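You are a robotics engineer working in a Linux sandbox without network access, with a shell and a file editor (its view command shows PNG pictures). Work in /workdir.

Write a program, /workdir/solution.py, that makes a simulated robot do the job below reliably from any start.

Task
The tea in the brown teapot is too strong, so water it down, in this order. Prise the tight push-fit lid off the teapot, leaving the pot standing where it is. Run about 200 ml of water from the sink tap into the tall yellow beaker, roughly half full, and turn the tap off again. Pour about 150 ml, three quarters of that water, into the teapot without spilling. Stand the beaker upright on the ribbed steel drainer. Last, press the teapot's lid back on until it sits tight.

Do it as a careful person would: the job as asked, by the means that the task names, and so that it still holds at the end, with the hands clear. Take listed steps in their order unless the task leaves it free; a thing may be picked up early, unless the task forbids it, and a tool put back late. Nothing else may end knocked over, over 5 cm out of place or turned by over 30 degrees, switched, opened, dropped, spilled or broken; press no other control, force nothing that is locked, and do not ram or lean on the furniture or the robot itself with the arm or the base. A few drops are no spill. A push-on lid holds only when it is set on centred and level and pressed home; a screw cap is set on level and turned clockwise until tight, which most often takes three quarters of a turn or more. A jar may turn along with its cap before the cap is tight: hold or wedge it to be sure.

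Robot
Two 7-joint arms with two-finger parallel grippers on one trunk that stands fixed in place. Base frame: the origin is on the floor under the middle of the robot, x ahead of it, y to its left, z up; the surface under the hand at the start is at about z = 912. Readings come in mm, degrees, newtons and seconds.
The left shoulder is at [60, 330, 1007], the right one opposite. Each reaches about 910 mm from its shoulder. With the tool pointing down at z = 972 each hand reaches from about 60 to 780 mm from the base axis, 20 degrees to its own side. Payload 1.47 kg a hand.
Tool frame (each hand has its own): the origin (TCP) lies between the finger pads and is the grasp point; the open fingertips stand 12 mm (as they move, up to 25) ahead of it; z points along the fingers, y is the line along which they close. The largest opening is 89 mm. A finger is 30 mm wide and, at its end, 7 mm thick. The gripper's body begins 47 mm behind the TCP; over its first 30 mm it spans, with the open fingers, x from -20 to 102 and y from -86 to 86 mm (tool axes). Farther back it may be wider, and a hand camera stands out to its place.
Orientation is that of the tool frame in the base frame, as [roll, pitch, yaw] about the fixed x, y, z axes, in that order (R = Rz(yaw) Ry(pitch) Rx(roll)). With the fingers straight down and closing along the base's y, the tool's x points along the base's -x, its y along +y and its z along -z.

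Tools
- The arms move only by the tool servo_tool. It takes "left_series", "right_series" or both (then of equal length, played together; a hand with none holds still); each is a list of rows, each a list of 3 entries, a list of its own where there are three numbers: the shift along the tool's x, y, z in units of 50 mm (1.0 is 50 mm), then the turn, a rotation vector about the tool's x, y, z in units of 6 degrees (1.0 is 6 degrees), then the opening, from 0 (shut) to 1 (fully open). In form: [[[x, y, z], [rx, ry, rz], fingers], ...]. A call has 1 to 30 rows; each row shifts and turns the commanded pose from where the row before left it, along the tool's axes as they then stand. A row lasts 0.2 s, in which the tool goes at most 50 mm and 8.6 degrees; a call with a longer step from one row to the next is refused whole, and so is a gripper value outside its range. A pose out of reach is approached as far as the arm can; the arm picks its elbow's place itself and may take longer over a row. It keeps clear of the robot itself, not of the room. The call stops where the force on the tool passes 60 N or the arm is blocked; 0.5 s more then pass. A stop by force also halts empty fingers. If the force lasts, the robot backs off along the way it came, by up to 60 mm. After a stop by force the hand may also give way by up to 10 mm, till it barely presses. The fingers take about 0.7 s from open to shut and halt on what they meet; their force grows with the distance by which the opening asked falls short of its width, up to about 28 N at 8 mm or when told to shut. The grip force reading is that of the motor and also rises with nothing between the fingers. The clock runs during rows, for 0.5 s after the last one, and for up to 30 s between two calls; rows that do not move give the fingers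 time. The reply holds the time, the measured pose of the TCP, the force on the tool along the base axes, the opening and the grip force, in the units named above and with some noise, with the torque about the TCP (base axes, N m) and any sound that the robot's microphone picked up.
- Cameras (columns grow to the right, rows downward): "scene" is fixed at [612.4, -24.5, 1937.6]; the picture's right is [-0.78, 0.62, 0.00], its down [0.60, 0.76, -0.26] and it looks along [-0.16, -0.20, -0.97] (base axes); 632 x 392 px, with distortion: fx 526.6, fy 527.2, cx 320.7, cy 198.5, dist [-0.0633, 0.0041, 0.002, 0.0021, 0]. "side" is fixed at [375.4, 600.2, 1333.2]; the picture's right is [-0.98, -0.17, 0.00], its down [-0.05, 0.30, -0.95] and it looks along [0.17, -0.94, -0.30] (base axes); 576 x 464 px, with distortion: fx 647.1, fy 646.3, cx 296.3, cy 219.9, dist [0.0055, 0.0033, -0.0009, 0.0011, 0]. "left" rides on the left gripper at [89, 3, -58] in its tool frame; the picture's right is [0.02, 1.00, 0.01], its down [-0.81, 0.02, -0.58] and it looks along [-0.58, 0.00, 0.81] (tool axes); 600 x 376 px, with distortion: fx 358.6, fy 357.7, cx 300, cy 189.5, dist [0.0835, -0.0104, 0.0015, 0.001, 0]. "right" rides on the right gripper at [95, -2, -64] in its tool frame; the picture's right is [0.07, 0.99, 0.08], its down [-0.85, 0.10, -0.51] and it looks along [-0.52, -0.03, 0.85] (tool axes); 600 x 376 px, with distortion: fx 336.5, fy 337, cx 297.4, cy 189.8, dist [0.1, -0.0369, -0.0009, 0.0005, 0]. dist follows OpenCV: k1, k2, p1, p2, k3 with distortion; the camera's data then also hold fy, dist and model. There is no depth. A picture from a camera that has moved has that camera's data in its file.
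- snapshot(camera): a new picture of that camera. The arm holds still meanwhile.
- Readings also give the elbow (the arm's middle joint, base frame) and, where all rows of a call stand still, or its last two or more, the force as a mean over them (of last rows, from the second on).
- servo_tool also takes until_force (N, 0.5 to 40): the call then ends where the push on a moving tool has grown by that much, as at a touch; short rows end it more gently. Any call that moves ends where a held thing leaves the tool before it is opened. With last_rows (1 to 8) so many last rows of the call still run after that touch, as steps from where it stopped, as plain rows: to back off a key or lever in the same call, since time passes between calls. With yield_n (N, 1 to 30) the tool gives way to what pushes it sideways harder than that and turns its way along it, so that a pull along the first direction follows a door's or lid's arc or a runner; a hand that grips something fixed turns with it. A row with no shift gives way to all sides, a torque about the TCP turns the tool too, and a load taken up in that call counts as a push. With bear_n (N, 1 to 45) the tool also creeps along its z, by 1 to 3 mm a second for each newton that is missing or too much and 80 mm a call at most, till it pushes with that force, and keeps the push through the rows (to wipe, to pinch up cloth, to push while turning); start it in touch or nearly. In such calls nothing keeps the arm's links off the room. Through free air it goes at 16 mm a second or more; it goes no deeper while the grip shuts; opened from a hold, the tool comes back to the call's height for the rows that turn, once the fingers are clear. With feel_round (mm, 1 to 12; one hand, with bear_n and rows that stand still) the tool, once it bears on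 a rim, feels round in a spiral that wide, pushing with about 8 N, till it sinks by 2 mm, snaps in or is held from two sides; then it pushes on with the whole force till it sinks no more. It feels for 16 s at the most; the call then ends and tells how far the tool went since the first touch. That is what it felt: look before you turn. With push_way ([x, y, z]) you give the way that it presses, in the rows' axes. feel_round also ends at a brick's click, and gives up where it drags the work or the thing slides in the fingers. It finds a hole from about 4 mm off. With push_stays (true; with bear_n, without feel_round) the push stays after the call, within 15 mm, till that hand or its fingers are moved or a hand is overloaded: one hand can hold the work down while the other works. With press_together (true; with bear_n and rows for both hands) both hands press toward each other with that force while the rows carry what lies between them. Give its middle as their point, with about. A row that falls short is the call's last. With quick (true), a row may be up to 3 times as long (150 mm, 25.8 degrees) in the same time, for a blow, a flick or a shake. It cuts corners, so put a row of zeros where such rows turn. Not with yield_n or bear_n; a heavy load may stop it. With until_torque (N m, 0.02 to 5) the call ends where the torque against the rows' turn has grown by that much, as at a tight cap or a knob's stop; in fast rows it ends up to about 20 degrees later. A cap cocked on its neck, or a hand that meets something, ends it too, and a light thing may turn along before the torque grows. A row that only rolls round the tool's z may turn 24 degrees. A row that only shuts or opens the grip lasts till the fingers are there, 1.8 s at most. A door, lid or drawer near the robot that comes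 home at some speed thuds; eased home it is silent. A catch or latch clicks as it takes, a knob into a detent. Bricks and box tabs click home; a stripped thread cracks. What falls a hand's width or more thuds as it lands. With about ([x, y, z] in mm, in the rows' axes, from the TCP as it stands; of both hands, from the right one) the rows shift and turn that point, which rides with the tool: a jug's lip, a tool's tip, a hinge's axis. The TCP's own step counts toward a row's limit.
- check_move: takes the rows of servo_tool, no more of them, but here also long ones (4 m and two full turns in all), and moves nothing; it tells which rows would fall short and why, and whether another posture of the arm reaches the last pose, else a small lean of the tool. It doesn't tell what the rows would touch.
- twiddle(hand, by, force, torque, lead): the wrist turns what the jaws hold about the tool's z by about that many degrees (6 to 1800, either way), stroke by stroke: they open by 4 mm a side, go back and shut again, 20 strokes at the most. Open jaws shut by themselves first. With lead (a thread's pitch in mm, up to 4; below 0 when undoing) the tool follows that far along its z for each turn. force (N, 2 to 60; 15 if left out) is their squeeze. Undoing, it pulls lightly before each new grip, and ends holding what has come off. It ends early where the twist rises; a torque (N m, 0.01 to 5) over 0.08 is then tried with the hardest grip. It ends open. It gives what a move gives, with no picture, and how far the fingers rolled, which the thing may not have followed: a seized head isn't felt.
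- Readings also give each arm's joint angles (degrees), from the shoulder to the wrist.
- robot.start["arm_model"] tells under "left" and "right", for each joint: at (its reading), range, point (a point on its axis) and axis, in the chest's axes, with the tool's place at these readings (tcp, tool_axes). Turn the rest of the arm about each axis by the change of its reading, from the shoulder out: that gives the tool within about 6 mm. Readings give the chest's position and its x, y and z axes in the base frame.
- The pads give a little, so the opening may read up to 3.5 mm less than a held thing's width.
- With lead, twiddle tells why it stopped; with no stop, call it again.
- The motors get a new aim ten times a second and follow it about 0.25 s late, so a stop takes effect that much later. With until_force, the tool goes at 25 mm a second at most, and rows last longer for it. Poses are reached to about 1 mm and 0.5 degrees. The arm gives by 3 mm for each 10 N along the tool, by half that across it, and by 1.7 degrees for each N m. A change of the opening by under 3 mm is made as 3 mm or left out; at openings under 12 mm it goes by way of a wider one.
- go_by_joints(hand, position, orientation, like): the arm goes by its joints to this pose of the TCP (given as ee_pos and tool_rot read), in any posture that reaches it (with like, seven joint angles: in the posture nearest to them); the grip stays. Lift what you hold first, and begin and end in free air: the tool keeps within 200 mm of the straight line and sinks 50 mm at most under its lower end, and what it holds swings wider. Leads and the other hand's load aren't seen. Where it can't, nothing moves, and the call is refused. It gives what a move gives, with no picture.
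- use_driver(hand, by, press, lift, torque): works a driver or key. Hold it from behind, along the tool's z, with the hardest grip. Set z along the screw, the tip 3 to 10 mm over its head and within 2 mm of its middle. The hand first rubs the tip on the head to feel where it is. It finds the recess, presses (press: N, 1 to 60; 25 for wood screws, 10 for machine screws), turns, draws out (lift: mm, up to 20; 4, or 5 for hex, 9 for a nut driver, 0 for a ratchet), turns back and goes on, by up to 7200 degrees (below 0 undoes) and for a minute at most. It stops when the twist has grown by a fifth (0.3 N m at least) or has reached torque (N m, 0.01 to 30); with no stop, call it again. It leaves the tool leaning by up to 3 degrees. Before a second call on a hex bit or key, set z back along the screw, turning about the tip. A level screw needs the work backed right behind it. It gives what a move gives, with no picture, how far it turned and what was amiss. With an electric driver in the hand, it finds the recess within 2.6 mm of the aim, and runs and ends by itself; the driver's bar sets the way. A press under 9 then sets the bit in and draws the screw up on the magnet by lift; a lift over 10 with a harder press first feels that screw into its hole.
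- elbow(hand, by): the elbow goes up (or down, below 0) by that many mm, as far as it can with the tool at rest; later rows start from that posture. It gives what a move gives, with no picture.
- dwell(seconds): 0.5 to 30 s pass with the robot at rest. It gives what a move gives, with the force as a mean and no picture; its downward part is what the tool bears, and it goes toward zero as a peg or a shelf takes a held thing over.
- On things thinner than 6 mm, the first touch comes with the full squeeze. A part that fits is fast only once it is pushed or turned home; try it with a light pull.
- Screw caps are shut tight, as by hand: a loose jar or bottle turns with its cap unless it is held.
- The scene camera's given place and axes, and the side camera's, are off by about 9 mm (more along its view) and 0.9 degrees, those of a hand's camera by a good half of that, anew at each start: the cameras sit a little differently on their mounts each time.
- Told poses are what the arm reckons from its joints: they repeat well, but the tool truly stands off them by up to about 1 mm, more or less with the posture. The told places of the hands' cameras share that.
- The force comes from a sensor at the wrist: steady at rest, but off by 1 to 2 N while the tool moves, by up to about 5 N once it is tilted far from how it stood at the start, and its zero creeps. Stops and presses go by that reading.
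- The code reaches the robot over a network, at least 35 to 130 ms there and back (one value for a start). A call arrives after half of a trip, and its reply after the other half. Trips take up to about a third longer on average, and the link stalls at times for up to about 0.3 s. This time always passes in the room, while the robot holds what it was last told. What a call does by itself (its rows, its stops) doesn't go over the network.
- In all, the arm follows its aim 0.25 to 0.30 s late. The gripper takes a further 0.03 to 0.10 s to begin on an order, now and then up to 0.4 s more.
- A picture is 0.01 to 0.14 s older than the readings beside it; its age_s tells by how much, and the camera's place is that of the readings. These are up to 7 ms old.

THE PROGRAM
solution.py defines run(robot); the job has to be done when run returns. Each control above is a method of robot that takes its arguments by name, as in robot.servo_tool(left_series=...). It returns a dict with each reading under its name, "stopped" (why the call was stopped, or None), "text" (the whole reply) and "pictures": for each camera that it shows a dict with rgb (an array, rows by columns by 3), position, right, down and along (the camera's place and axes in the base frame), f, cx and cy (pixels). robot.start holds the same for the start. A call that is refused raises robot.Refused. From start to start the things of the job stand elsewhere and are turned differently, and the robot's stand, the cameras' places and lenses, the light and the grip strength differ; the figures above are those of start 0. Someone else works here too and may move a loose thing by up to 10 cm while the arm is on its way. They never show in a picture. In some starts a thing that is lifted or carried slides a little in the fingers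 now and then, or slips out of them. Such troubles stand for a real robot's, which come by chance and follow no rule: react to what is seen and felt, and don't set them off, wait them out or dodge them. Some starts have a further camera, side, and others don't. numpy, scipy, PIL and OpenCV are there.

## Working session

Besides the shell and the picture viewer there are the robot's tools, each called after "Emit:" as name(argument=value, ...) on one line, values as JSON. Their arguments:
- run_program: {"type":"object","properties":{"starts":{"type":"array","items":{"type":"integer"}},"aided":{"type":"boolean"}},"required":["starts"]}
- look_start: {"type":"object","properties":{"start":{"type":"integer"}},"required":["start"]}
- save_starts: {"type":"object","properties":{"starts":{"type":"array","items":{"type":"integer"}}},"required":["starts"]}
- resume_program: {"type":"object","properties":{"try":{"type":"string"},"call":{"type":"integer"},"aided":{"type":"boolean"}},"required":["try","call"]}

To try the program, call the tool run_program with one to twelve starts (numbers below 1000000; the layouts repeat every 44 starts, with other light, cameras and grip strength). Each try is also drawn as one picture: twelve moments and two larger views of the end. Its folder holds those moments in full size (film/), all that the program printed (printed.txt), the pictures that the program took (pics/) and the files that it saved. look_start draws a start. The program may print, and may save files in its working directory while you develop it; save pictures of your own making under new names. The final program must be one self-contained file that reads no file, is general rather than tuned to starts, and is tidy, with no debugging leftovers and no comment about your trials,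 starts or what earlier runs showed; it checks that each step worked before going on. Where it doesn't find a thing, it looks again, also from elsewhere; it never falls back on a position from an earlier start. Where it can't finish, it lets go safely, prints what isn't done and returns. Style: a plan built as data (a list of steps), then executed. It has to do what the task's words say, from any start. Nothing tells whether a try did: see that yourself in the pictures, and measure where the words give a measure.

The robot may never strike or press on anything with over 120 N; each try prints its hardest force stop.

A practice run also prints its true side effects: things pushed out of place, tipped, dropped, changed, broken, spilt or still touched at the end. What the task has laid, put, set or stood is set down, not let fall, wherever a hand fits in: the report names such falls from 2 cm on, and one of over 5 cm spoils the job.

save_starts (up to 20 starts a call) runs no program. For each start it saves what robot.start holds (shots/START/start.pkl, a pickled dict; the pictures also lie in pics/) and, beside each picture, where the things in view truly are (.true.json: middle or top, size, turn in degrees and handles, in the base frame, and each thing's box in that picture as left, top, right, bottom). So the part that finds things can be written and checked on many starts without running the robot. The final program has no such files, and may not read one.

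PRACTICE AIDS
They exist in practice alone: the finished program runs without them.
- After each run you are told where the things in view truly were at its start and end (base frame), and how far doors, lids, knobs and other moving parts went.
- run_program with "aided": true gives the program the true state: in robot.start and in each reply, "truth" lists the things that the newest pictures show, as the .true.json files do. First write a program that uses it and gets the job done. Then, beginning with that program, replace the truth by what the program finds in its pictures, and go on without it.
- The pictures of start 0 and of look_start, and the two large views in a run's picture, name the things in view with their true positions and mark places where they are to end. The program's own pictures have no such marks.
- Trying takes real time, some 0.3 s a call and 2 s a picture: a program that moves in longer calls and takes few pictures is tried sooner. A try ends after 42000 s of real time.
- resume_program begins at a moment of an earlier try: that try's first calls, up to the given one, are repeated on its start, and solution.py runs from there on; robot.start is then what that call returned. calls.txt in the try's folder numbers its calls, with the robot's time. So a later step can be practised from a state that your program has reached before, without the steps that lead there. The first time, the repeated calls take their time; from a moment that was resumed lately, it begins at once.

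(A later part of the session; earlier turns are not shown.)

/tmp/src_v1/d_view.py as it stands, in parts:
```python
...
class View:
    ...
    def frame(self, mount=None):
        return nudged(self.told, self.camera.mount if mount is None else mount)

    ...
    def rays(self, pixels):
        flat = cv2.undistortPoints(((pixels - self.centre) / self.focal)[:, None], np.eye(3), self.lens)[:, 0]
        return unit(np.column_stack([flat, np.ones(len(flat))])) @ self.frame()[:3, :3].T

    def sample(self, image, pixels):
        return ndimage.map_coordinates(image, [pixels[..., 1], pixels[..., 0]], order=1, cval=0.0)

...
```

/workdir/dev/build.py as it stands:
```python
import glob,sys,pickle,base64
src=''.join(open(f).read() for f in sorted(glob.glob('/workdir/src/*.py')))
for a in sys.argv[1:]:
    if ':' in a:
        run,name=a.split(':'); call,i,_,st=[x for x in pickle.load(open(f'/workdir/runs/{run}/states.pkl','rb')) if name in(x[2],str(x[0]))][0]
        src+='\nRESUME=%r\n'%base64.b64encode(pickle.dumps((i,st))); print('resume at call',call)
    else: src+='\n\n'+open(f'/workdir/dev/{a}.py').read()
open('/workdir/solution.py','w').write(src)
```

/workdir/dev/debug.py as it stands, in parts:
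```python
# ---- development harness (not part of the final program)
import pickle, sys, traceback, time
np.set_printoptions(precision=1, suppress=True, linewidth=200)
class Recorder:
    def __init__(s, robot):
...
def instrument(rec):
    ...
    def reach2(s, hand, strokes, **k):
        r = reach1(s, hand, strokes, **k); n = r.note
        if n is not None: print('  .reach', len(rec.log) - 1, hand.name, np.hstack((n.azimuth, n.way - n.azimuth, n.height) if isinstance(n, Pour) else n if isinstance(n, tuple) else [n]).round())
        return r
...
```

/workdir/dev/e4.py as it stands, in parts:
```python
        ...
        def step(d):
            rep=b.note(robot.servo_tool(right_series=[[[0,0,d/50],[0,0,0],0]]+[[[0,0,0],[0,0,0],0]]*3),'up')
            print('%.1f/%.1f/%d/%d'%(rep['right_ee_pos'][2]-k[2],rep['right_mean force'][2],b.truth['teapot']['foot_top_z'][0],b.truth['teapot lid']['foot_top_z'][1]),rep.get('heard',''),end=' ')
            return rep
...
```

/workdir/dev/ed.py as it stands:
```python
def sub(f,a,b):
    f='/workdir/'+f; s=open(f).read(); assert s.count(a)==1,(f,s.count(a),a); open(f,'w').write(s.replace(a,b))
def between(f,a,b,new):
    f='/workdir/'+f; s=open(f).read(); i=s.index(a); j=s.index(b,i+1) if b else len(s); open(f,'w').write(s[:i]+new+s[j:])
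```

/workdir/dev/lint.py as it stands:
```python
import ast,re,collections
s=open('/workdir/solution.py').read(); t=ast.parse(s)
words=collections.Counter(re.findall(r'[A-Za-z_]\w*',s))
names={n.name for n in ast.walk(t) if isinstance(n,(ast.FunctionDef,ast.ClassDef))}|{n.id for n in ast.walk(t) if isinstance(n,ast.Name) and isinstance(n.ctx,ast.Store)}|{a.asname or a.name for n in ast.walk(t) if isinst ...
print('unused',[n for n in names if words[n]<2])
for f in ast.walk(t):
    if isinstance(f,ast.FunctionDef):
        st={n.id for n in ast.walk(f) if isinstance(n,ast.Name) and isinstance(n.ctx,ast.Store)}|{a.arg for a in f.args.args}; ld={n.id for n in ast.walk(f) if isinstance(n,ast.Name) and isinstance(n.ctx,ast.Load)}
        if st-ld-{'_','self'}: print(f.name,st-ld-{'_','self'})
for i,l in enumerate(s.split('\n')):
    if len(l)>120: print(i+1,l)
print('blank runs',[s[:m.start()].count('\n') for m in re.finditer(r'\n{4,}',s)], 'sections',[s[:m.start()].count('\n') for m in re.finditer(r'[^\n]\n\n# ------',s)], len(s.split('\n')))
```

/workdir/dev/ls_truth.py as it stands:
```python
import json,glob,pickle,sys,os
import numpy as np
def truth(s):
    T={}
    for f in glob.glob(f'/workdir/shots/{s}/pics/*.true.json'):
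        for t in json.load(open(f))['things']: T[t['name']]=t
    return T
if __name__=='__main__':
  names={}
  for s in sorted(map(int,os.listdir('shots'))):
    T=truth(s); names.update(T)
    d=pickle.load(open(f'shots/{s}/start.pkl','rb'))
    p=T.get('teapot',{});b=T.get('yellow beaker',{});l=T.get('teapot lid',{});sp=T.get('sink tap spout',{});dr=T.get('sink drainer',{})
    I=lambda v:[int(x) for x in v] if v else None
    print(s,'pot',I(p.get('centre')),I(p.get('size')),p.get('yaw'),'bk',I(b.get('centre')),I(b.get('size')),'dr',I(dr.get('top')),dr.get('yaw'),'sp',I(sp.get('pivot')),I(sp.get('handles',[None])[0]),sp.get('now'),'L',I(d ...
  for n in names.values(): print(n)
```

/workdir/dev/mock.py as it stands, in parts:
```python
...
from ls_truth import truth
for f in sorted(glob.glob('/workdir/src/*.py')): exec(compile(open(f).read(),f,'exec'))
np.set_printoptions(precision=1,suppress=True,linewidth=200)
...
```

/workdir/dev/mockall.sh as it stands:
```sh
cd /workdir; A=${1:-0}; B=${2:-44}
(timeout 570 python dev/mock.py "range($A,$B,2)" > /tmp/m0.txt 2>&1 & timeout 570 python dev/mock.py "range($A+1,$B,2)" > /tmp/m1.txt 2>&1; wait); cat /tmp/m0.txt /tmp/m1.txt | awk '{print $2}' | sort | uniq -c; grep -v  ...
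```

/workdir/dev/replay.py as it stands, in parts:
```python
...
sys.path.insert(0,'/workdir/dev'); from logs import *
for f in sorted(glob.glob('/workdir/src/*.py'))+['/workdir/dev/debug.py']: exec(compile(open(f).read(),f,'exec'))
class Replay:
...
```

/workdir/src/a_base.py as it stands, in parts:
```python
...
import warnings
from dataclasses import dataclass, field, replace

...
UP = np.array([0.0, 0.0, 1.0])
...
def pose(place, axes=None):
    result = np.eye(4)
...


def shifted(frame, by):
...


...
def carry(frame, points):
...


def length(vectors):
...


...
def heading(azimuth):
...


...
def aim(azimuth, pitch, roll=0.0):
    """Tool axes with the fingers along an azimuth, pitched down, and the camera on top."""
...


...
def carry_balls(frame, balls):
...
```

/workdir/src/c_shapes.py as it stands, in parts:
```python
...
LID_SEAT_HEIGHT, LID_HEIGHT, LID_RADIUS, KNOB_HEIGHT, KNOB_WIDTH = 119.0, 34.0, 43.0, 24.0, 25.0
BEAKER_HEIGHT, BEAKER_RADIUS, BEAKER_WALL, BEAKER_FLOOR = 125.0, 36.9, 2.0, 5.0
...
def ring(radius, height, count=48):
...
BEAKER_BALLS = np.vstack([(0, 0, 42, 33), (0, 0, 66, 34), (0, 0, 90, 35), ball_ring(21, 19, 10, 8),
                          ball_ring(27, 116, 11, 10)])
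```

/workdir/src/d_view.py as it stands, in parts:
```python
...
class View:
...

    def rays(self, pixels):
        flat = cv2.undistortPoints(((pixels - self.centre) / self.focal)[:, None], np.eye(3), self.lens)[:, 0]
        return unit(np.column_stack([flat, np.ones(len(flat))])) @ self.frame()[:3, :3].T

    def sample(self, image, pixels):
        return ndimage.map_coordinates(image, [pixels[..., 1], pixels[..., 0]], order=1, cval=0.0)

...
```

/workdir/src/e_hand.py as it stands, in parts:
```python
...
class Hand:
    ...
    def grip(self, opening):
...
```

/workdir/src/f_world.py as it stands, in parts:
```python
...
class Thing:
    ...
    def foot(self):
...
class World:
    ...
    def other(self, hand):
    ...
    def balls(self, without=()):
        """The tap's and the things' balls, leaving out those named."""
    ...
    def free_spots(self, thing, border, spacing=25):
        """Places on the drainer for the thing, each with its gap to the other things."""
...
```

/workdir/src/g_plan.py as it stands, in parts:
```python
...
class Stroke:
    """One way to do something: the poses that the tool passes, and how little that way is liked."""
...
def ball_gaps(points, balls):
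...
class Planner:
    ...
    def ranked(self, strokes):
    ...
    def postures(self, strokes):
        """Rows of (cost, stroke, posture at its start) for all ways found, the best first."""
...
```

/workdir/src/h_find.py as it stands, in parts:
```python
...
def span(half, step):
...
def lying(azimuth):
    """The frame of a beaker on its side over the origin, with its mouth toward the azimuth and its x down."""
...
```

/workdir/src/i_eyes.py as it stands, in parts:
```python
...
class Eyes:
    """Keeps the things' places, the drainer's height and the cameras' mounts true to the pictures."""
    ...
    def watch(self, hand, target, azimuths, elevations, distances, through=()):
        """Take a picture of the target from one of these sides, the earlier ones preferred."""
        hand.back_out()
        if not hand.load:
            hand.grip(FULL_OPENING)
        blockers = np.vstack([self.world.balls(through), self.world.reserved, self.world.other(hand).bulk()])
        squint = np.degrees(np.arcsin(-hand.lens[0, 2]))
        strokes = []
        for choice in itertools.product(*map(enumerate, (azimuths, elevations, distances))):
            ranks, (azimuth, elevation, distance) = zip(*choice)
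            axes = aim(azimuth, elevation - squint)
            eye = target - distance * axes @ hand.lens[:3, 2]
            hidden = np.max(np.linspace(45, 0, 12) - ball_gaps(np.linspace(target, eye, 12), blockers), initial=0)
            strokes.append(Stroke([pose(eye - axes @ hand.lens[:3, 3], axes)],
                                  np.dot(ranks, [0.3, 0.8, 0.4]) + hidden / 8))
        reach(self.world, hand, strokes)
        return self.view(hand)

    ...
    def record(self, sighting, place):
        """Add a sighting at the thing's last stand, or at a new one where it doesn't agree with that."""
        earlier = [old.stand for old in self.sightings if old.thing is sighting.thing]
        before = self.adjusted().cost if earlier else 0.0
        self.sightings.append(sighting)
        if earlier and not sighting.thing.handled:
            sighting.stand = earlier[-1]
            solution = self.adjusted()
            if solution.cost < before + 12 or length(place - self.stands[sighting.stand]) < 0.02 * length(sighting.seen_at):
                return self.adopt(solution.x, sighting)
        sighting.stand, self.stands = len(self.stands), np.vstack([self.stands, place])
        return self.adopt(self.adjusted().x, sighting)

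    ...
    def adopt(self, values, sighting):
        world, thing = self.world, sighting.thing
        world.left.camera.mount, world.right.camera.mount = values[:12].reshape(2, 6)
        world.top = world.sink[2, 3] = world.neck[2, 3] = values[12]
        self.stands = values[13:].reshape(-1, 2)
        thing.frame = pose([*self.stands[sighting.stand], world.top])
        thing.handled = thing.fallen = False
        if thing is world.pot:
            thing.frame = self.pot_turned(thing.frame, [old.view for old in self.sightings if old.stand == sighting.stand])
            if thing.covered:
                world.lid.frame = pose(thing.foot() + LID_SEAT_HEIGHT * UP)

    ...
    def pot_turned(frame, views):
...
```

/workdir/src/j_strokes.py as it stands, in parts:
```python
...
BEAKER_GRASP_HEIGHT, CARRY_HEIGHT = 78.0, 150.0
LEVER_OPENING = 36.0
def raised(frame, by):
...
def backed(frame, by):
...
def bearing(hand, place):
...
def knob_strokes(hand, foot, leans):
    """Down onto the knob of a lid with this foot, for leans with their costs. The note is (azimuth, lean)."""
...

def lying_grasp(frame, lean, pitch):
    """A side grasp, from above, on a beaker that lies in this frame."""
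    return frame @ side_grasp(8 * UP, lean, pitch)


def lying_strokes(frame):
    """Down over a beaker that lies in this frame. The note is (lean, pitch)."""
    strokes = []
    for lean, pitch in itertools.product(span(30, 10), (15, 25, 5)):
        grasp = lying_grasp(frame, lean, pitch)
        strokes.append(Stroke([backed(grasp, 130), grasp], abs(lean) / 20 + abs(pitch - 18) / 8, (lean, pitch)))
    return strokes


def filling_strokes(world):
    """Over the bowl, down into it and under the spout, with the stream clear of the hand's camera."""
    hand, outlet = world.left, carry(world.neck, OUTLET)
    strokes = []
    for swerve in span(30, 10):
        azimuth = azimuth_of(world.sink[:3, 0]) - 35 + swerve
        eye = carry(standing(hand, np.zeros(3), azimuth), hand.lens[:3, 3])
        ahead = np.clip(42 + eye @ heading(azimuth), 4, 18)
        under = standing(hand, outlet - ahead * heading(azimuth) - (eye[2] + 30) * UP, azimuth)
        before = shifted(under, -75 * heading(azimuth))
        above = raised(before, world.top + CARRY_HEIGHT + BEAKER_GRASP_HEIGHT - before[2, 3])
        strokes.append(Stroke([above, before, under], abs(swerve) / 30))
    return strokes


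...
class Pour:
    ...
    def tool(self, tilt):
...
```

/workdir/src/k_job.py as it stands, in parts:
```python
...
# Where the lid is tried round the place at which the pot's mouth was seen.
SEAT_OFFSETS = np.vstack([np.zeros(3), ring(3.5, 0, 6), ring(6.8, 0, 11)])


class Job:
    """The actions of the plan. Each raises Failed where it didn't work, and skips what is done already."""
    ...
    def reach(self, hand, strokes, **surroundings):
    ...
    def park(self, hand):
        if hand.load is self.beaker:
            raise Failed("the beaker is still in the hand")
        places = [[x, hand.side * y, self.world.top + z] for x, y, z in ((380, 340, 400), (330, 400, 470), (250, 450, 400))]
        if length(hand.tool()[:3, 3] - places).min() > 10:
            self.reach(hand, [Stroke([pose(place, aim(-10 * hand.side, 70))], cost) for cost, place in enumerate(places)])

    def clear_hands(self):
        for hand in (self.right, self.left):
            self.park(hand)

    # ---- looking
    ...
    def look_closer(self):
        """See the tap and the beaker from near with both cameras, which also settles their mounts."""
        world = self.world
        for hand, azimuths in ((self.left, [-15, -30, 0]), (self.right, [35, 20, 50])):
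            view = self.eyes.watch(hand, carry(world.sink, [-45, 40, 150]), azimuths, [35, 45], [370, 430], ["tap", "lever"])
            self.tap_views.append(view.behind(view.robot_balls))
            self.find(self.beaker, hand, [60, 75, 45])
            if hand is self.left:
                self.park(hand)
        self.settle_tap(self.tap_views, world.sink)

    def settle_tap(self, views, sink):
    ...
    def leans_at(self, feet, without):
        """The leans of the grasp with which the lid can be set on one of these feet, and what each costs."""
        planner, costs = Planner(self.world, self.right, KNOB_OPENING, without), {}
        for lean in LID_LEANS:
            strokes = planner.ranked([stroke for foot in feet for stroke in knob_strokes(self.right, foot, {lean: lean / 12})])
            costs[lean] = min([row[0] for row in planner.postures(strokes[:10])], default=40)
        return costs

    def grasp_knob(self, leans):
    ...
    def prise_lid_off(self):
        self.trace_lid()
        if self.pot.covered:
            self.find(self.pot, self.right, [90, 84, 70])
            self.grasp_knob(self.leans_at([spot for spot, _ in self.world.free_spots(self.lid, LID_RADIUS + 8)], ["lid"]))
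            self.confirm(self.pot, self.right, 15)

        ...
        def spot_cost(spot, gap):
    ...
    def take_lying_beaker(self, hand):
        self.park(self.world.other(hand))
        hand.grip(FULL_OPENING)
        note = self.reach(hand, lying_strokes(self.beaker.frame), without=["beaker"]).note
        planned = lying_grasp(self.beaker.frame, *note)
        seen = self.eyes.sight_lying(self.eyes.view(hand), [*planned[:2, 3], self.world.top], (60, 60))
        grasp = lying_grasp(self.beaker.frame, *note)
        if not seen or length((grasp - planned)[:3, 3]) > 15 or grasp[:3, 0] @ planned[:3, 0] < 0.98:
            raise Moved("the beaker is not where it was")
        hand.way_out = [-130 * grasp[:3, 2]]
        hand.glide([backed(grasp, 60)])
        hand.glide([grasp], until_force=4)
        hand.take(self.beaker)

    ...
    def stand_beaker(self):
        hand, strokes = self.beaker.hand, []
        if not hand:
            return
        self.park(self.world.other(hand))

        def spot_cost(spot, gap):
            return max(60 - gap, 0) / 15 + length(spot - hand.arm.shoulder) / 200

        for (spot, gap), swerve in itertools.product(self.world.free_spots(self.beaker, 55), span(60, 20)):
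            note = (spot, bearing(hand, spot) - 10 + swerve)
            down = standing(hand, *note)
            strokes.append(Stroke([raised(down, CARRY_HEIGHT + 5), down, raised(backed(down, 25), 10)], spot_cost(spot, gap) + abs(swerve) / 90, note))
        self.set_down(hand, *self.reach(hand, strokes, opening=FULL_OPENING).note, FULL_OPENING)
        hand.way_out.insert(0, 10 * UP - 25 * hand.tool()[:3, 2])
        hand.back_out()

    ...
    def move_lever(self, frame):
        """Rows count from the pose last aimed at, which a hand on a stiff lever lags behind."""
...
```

```bash
cd /workdir && grep -n "rays(" dev/*.py | head -5; cat > /tmp/e.py <<'EOF'
from ed import *
sub('src/a_base.py','from dataclasses import dataclass, field, replace','from dataclasses import dataclass')
sub('dev/debug.py','import pickle, sys, traceback, time\n','import pickle, sys, traceback, time\nfrom dataclasses import replace\n')
between('src/d_view.py','    def rays(self','    def sample(','')
sub('src/i_eyes.py','''            if solution.cost < before + 12 or length(place - self.stands[sighting.stand]) < 0.02 * length(sighting.seen_at):
''','''            near = length(place - self.stands[sighting.stand]) < 0.02 * length(sighting.seen_at)
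            if near or solution.cost < before + 12:
''')
sub('src/i_eyes.py','''            thing.frame = self.pot_turned(thing.frame, [old.view for old in self.sightings if old.stand == sighting.stand])
''','''            views = [old.view for old in self.sightings if old.stand == sighting.stand]
            thing.frame = self.pot_turned(thing.frame, views)
''')
sub('src/j_strokes.py','''    strokes = []
    for azimuth, aside, height in itertools.product(span(60, 15) - 45, (-105, -85, -65, -45, 45, 65, 85, 105), (44, 56, 84)):
''','''    strokes, asides = [], (-105, -85, -65, -45, 45, 65, 85, 105)
    for azimuth, aside, height in itertools.product(span(60, 15) - 45, asides, (44, 56, 84)):
''')
between('src/k_job.py','        places = [[x, hand.side * y','    def clear_hands','''        places, axes = PARKING * [1, hand.side, 1] + self.world.top * UP, aim(-10 * hand.side, 70)
        if length(hand.tool()[:3, 3] - places).min() > 10:
            self.reach(hand, [Stroke([pose(place, axes)], cost) for cost, place in enumerate(places)])

''')
sub('src/k_job.py','''ring(6.8, 0, 11)])
''','''ring(6.8, 0, 11)])
# Where the left hand may wait, with heights over the drainer; the right hand's places mirror these.
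PARKING = np.array([(380, 340, 400), (330, 400, 470), (250, 450, 400)])
''')
sub('src/k_job.py','''        world = self.world
        for hand, azimuths in ((self.left, [-15''','''        tap = carry(self.world.sink, [-45, 40, 150])
        for hand, azimuths in ((self.left, [-15''')
sub('src/k_job.py','hand, carry(world.sink, [-45, 40, 150]), azimuths','hand, tap, azimuths')
sub('src/k_job.py','''                self.park(hand)
        self.settle_tap(self.tap_views, world.sink)''','''                self.park(hand)
        self.settle_tap(self.tap_views, self.world.sink)''')
between('src/k_job.py','            strokes = planner.ranked([stroke for foot','        return costs','''            strokes = [stroke for foot in feet for stroke in knob_strokes(self.right, foot, {lean: lean / 12})]
            costs[lean] = min([row[0] for row in planner.postures(planner.ranked(strokes)[:10])], default=40)
''')
sub('src/k_job.py','''            self.grasp_knob(self.leans_at([spot for spot, _ in self.world.free_spots(self.lid, LID_RADIUS + 8)], ["lid"]))
''','''            spots = [spot for spot, _ in self.world.free_spots(self.lid, LID_RADIUS + 8)]
            self.grasp_knob(self.leans_at(spots, ["lid"]))
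''')
sub('src/k_job.py','''            strokes.append(Stroke([raised(down, CARRY_HEIGHT + 5), down, raised(backed(down, 25), 10)], spot_cost(spot, gap) + abs(swerve) / 90, note))
''','''            frames = [raised(down, CARRY_HEIGHT + 5), down, raised(backed(down, 25), 10)]
            strokes.append(Stroke(frames, spot_cost(spot, gap) + abs(swerve) / 90, note))
''')
import glob,re
for f in sorted(glob.glob('/workdir/src/*.py')):
    s=re.sub(r'\n{4,}','\n\n\n',open(f).read()).strip('\n')+'\n'
    open(f,'w').write(s if 'a_base' in f else '\n\n'+s)
EOF
PYTHONPATH=dev python /tmp/e.py; python dev/build.py; python dev/lint.py; cat dev/mock.py | cut -c1-220
```

```text
unused []
blank runs [] sections [] 1991
"""kinematic mock: checks that the planner finds ways on every layout"""
import os; os.environ['OMP_NUM_THREADS']=os.environ['OPENBLAS_NUM_THREADS']='1'
import sys,glob,pickle,time,traceback
sys.path.insert(0,'/workdir/dev')
from ls_truth import truth
for f in sorted(glob.glob('/workdir/src/*.py')): exec(compile(open(f).read(),f,'exec'))
np.set_printoptions(precision=1,suppress=True,linewidth=200)
LAY=pickle.load(open('/workdir/dev/layouts.pkl','rb'))
class Mock:
    class Refused(Exception): pass
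    def __init__(s,n):
        s.start=pickle.load(open(f'/workdir/shots/{n}/start.pkl','rb')); s.r={k:v for k,v in s.start.items()}; s.calls=0; s.swings=0; s.wet=0
    def set(s,h,q):
        T=s.hands[h].arm.tools(q[None])[0]; s.r[h+'_joint angles']=q; s.r[h+'_ee_pos']=T[:3,3]
        with warnings.catch_warnings():
            warnings.simplefilter('ignore'); s.r[h+'_tool_rot']=Rotation.from_matrix(T[:3,:3]).as_euler('xyz',degrees=True)
    def rep(s,dt,**k): s.r['t']+=dt; s.calls+=1; return dict(s.r,**{'stopped':None,'heard':None,**k})
    def servo_tool(s,**k):
        h='left' if 'left_series' in k else 'right'; H=s.hands[h]; q=H.joints()[None]; T=H.tool()
        for sh,ro,op in k[h+'_series']:
            assert length(np.array(sh))<=1.001 and length(np.array(ro))*6<=8.6
            T=T@pose(np.array(sh)*50,turn(np.array(ro)*6)); q,e=H.arm.approach(q,T[None],6)
        s.set(h,q[0]); fr=[f.name for f in traceback.extract_stack()]
        if op>0: s.r[h+'_grip_width']=op*89
        elif 'take' in fr: s.r[h+'_grip_width']=25 if 'grasp_knob' in fr else 70
        elif 'grip' in fr: s.r[h+'_grip_width']=12 if 'shut_tap' not in fr else 0
        stop='until_force' in k and 'glide' not in fr and 'grasp_knob' not in fr and 'prise_lid_off' not in fr
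        return s.rep(.2*len(k[h+'_series'])+.6,stopped='force' if stop else None,heard='snap' if 'bear_down' in fr else None)
    def go_by_joints(s,hand,position,orientation,like):
        s.swings+=1; s.wet+=hand=='left' and s.job.world.water>0 and s.job.left.load is not None
        d=np.abs(np.array(like)-s.hands[hand].joints()).max(); s.set(hand,np.array(like)); return s.rep(d/45+1)
    def dwell(s,seconds): return s.rep(seconds+.6,**{h+'_mean force':[0,0,0] for h in HANDS})
    def snapshot(s,camera): s.pics=getattr(s,'pics',0)+1; return dict(pictures=s.start['pictures'],stopped=None)
def why(world,hand,st,k):
    p=Planner(world,hand,**k); q=hand.joints()[None]; best=(99,); path=[st.frames[0]]+trace(st.frames,15,5); q,_=p.arm.approach(q,path[0][None],30); em=0
    allb=['teapot','lid','beaker','tap','lever']; wo=list(k.get('without',()))+([hand.load.name] if hand.load else [])
    for i,T in enumerate(path):
        q,e=p.arm.approach(q,T[None],6); em=max(em,e[0]); c,r=p.arm.balls(q,p.hand_balls); c=c[0]; r=r+p.margins
        G={n:ball_gaps(c,world.balls([x for x in allb if x!=n])) for n in allb if n not in wo}; G['other']=ball_gaps(c,world.other(hand).bulk())-8
        if world.sink is not None: G.update({n:box_gaps(carry(np.linalg.inv(world.sink),c),np.array([b])) for n,b in KITCHEN.items()})
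        for n,g in G.items():
            g=g-r; g[p.own:]+=np.where(g[p.own:]>5,99,0); j=g.argmin(); nl=len(p.arm.link_balls)
            best=min(best,(round(min(g[j],98)),n,f'link{p.arm.carriers[j]}' if j<nl else str(p.hand_balls[j-nl].round().astype(int)),f'{i}/{len(path)}'))
    return best,round(em)
def trial(n,verbose=False,jit=0):
    global fit_neck,find_sink,fit_tap,best_placement
    L=LAY[n%44]; m=Mock(n%44); S=L['sink']; P={'teapot':L['pot'].copy(),'beaker':pose(L['bk'])}
    if n>=44:
        rng=np.random.default_rng(n); k=['teapot','beaker'][n//44%2]; o=P[k].copy()
        for _ in range(999):
            P[k]=shifted(o,heading(rng.uniform(0,360))*rng.uniform(40,100)); x,y,_=carry(np.linalg.inv(S),P[k][:3,3]); B=carry_balls(P['teapot'],POT_BALLS)
            if -375<x<-60 and (-235 if k=='teapot' else -275)<y<-20 and (length(B[:,:2]-P['beaker'][:2,3])-B[:,3]).min()>48: break
    find_sink=lambda v,t:(S.copy(),2); fit_tap=lambda v,s:S.copy(); fit_neck=lambda v,s:S@pose(0,turn(UP*128)); best_placement=lambda v,t,f,**k:(f,1)
    def sight(self,th,view):
        self.world.top=S[2,3]
        if th.frame is None: th.frame=P[th.name].copy()
        if th.name=='teapot' and th.covered: self.world.lid.frame=pose(th.foot()+119*UP)
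        return True
    class FV:
        robot_balls=None
        def behind(s,b): return s
    Eyes.sight=Eyes.search=sight; Eyes.settle_load=Eyes.check_others=Eyes.mouth_is_open=lambda *a,**k:True; Eyes.view=lambda s,h,p=None:(p or h.picture(),FV())[1]
    Job.gauge=lambda s,*a:50. if 'pour' in [f.name for f in traceback.extract_stack()] else 200.
    if os.path.exists('/workdir/dev/mock_extra.py'): exec(open('/workdir/dev/mock_extra.py').read(),globals())
    job=Job(m); m.job=job; m.hands={h.name:h for h in job.world.hands}; t0=time.time(); notes=[]
    global reach
    real=reach
    def spy(world,hand,strokes,**k):
        t=time.time(); sw=m.swings
        try: st=real(world,hand,strokes,**k)
        except NoWay:
            if verbose:
                for x in strokes[::max(1,len(strokes)//12)]: print('   no',x.note if isinstance(x.note,tuple) else '',why(world,hand,x,k))
            raise
        c=Planner(world,hand,**k).follow([st.frames],np.array([0]),hand.joints()[None])[0][0]
        who=[f.name for f in traceback.extract_stack() if f.name not in('reach','spy')][-1]; nt=st.note
        if isinstance(nt,Pour): nt=(nt.azimuth,nt.way-nt.azimuth,nt.height)
        nt=None if nt is None or not isinstance(nt,(tuple,float)) else np.round([x for x in np.atleast_1d(np.array(nt,object)) if np.ndim(x)==0]).astype(int).tolist()
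        if verbose: print('  ',who,hand.name,nt,round(c,1),hand.joints(),'swings',m.swings-sw,round(time.time()-t,1),why(world,hand,st,k))
        if c>2.5 or who in('pour','face_lever','approach_beaker','make_room_for_beaker'): notes.append(f'{who[:11]}{nt or ""}{c:.1f}'.replace(' ',''))
        return st
    reach=spy; res='ok'
    try:
        for step in PLAN:
            for action in step.actions: action(job)
    except Failed as e: res=f'FAIL {action.__name__} {[f.name for f in traceback.extract_tb(e.__traceback__)][2:-1]}: {e}'
    finally: reach=real
    print(n,res,f't{m.r["t"]:.0f} c{m.calls} p{m.pics} sw{m.swings} wet{m.wet} cpu{time.time()-t0:.0f}',*notes,flush=True)
if __name__=='__main__':
    for n in eval(sys.argv[1]): trial(n,len(sys.argv)>2)
```

```bash
cd /workdir && cat dev/mock_extra.py; cat > /tmp/e.py <<'EOF'
from ed import *
sub('dev/mock.py','''        self.world.top=S[2,3]
''','''        self.world.top=S[2,3]
        if th.name=='beaker' and LY and not th.handled: return False
''')
sub('dev/mock.py','''    class FV:''','''    LY=[]
    def sight_lying(self,*a): self.world.beaker.frame=LY[0].copy(); return True
    Eyes.sight_lying=sight_lying; Eyes.hidden=lambda *a:False
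    def home(s): s.move_lever(shifted(s.lever,6*s.world.sink[:3,0])); s.right.grip(LEVER_OPENING); s.move_lever(s.lever); return True
    Job.turn_lever_home=home
    class FV:''')
sub('dev/mock.py','''            for action in step.actions: action(job)
''','''            for action in step.actions:
                action(job)
                if os.environ.get('LY') and action.__name__=='lay_lid_down':
                    rng=np.random.default_rng(n)
                    for _ in range(9999):
                        a=rng.uniform(0,360); F=shifted(lying(a+rng.normal(0,20)),job.beaker.foot()+heading(a)*rng.uniform(60,150)); B=carry_balls(F,BEAKER_BALLS); x,y,_=carry(np.linalg.inv(S),B[:,:3]).T
                        if -400<x.min() and x.max()<-30 and -300<y.min() and y.max()<10 and (ball_gaps(B[:,:3],job.world.balls(['beaker']))-B[:,3]).min()>0: break
                    LY.append(F)
''')
EOF
PYTHONPATH=dev python /tmp/e.py; LY=1 bash dev/mockall.sh
```

```text
Job.follow_filling=lambda s:setattr(s.world,'water',200.)
     25 FAIL
     19 ok
/tmp/m0.txt:0 FAIL pick_beaker_up ['make_room_for_beaker']: the beaker was not found standing on the drainer t70 c34 p24 sw0 wet0 cpu4
/tmp/m0.txt:4 FAIL pick_beaker_up ['make_room_for_beaker']: the beaker was not found standing on the drainer t79 c38 p24 sw6 wet0 cpu4
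/tmp/m0.txt:6 FAIL pick_beaker_up ['make_room_for_beaker']: the beaker was not found standing on the drainer t74 c37 p24 sw5 wet0 cpu5
/tmp/m0.txt:8 FAIL pick_beaker_up ['make_room_for_beaker']: the beaker was not found standing on the drainer t79 c39 p24 sw8 wet0 cpu4
/tmp/m0.txt:12 FAIL pick_beaker_up ['make_room_for_beaker']: the beaker was not found standing on the drainer t77 c37 p24 sw5 wet0 cpu5
/tmp/m0.txt:16 FAIL pick_beaker_up ['make_room_for_beaker']: the beaker was not found standing on the drainer t72 c34 p24 sw1 wet0 cpu4
/tmp/m0.txt:18 FAIL pick_beaker_up ['make_room_for_beaker']: the beaker was not found standing on the drainer t75 c37 p24 sw4 wet0 cpu4
/tmp/m0.txt:24 FAIL pick_beaker_up ['make_room_for_beaker']: the beaker was not found standing on the drainer t80 c40 p24 sw8 wet0 cpu4
```

```bash
cd /workdir && for n in 0 4 6 8 12 16 18 24; do echo == $n; LY=1 python dev/mock.py "[$n]" v | grep "   no" | sed -n '9,12p' | sed 's/np.float64//g' | cut -c1-120; done
```

```text
== 0
   no ((-10.0), 5) ((-19, 'teapot', '[  0  56 -34  17]', '9/10'), 0)
   no ((0.0), 15) ((-27, 'teapot', '[  0  56 -34  17]', '9/10'), 0)
   no ((0.0), 25) ((-25, 'teapot', '[  0  56 -34  17]', '9/10'), 0)
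   no ((0.0), 5) ((-28, 'teapot', '[  0  56 -34  17]', '9/10'), 0)
== 4
   no ((-10.0), 5) ((-39, 'teapot', '[  0 -74 -66  14]', '9/10'), 0)
   no ((0.0), 15) ((-25, 'teapot', '[  0 -74 -66  14]', '9/10'), 0)
   no ((0.0), 25) ((-30, 'teapot', '[  0 -74 -66  14]', '9/10'), 0)
   no ((0.0), 5) ((-23, 'teapot', '[  0 -74 -66  14]', '9/10'), 0)
== 6
   no ((-10.0), 5) ((-19, 'teapot', '[ 93  -2 -78  25]', '9/10'), 92)
   no ((0.0), 15) ((-41, 'teapot', '[ 93  -2 -78  25]', '9/10'), 0)
   no ((0.0), 25) ((-50, 'teapot', '[ 93  -2 -78  25]', '9/10'), 0)
   no ((0.0), 5) ((-20, 'teapot', '[ 93  -2 -78  25]', '9/10'), 0)
== 8
   no ((-10.0), 5) ((-32, 'teapot', '[  0 -74 -66  14]', '9/10'), 0)
   no ((0.0), 15) ((-26, 'teapot', '[  0 -74 -66  14]', '9/10'), 31)
   no ((0.0), 25) ((-28, 'teapot', '[  0 -74 -66  14]', '9/10'), 105)
   no ((0.0), 5) ((-22, 'teapot', '[  0 -74 -66  14]', '9/10'), 0)
== 12
   no ((-10.0), 5) ((-57, 'teapot', '[ 95   4 -73  25]', '9/10'), 144)
   no ((0.0), 15) ((-47, 'teapot', '[ 95   4 -73  25]', '9/10'), 96)
   no ((0.0), 25) ((-50, 'teapot', '[ 95   4 -73  25]', '7/10'), 87)
   no ((0.0), 5) ((-38, 'teapot', '[ 95   4 -73  25]', '9/10'), 92)
== 16
   no ((-10.0), 5) ((-6, 'drainer and worktop', '[  8 -48   5   8]', '9/10'), 160)
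   no ((0.0), 15) ((-26, 'teapot', '[ 98  -3 -77  25]', '9/10'), 89)
   no ((0.0), 25) ((-36, 'teapot', '[ 98  -3 -77  25]', '9/10'), 76)
   no ((0.0), 5) ((-16, 'teapot', '[ 98  -3 -77  25]', '9/10'), 100)
== 18
   no ((-10.0), 5) ((-44, 'dish rack', 'link6', '9/10'), 543)
   no ((0.0), 15) ((-25, 'dish rack', '[ 91  -6 -77  25]', '6/10'), 68)
   no ((0.0), 25) ((-25, 'dish rack', '[ 91  -6 -77  25]', '5/10'), 147)
   no ((0.0), 5) ((-25, 'dish rack', '[ 91  -6 -77  25]', '7/10'), 0)
== 24
   no ((-10.0), 5) ((-17, 'teapot', '[  0  56 -34  17]', '9/10'), 0)
   no ((0.0), 15) ((-50, 'lid', 'link6', '9/10'), 779)
   no ((0.0), 25) ((-27, 'drainer and worktop', '[  0  28 -66  27]', '9/10'), 369)
   no ((0.0), 5) ((-26, 'teapot', '[  0  56 -34  17]', '9/10'), 0)
```

```bash
cd /workdir && cat > /tmp/e.py <<'EOF'
from ed import *
between('src/j_strokes.py','def lying_grasp(','def filling_strokes','''def lying_strokes(frame):
    """Down over a beaker that lies in this frame. The note is the grasp in the beaker's frame."""
    strokes, holds = [], [(15, 0), (25, 0), (5, 0), (28, 180), (40, 180)]
    for lean, (pitch, roll), height in itertools.product(span(40, 10), holds, (86, 105, 65)):
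        grasp = backed(pose(height * UP, aim(lean, pitch, roll)), 5 + abs(lean) / 6)
        cost = abs(lean) / 20 + abs(pitch - 18) / 8 + abs(height - 86) / 15
        if (BEAKER_HEIGHT - height) * pitch < 1000:
            strokes.append(Stroke([frame @ backed(grasp, 130), frame @ grasp], cost, grasp))
    return strokes


''')
sub('src/k_job.py','planned = lying_grasp(self.beaker.frame, *note)','planned = self.beaker.frame @ note')
sub('src/k_job.py','grasp = lying_grasp(self.beaker.frame, *note)','grasp = self.beaker.frame @ note')
sub('src/k_job.py','''            note = (spot, bearing(hand, spot) - 10 + swerve)
''','''            note = (spot, bearing(hand, spot) - 10 + swerve + roll)
''')
sub('src/k_job.py','''        self.park(self.world.other(hand))

        def spot_cost''','''        self.park(self.world.other(hand))
        roll = 180 if self.beaker.frame[0, 2] < -0.5 else 0

        def spot_cost''')
sub('dev/debug.py',"if n is not None: print(","if n is not None and np.shape(n if not isinstance(n, (tuple, Pour)) else 0) != (4, 4): print(")
EOF
PYTHONPATH=dev python /tmp/e.py; LY=1 bash dev/mockall.sh | cut -c1-150; grep FAIL /tmp/m?.txt | cut -d' ' -f3-9 | sort | uniq -c
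```

```text
     16 FAIL
     28 ok
/tmp/m0.txt:0 FAIL pick_beaker_up ['make_room_for_beaker']: the beaker was not found standing on the drainer t70 c34 p24 sw0 wet0 cpu4
/tmp/m0.txt:12 FAIL pick_beaker_up ['make_room_for_beaker']: the beaker was not found standing on the drainer t77 c37 p24 sw5 wet0 cpu4
/tmp/m0.txt:16 FAIL pick_beaker_up ['make_room_for_beaker']: the beaker was not found standing on the drainer t72 c34 p24 sw1 wet0 cpu4
/tmp/m0.txt:18 FAIL pick_beaker_up ['make_room_for_beaker']: the beaker was not found standing on the drainer t75 c37 p24 sw4 wet0 cpu4
/tmp/m0.txt:24 FAIL pick_beaker_up ['make_room_for_beaker']: the beaker was not found standing on the drainer t80 c40 p24 sw8 wet0 cpu4
/tmp/m0.txt:30 FAIL pick_beaker_up ['make_room_for_beaker']: the beaker was not found standing on the drainer t73 c37 p24 sw4 wet0 cpu4
/tmp/m0.txt:34 FAIL pick_beaker_up ['make_room_for_beaker']: the beaker was not found standing on the drainer t74 c37 p24 sw4 wet0 cpu3
/tmp/m0.txt:42 FAIL pick_beaker_up ['make_room_for_beaker']: the beaker was not found standing on the drainer t78 c38 p24 sw7 wet0 cpu3
      1 grasp_lever ['reach', 'spy']: the right hand has
      2 hold_under_tap ['reach', 'spy']: the left hand has
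      1 pick_beaker_up ['make_room_for_beaker', 'reach', 'spy']: the right hand
     15 pick_beaker_up ['make_room_for_beaker']: the beaker was not found
      1 pick_beaker_up ['reach', 'spy']: the left hand has
      1 pour ['watch', 'spy']: the right hand has
      1 prise_lid_off ['grasp_knob']: the right hand did not
```

```bash
cd /workdir && rm -f /tmp/m[2-9].txt; bash dev/mockall.sh | cut -c1-150; python dev/build.py; python dev/lint.py; python dev/build.py debug
```

```text
     44 ok
unused []
blank runs [] sections [] 1989
```

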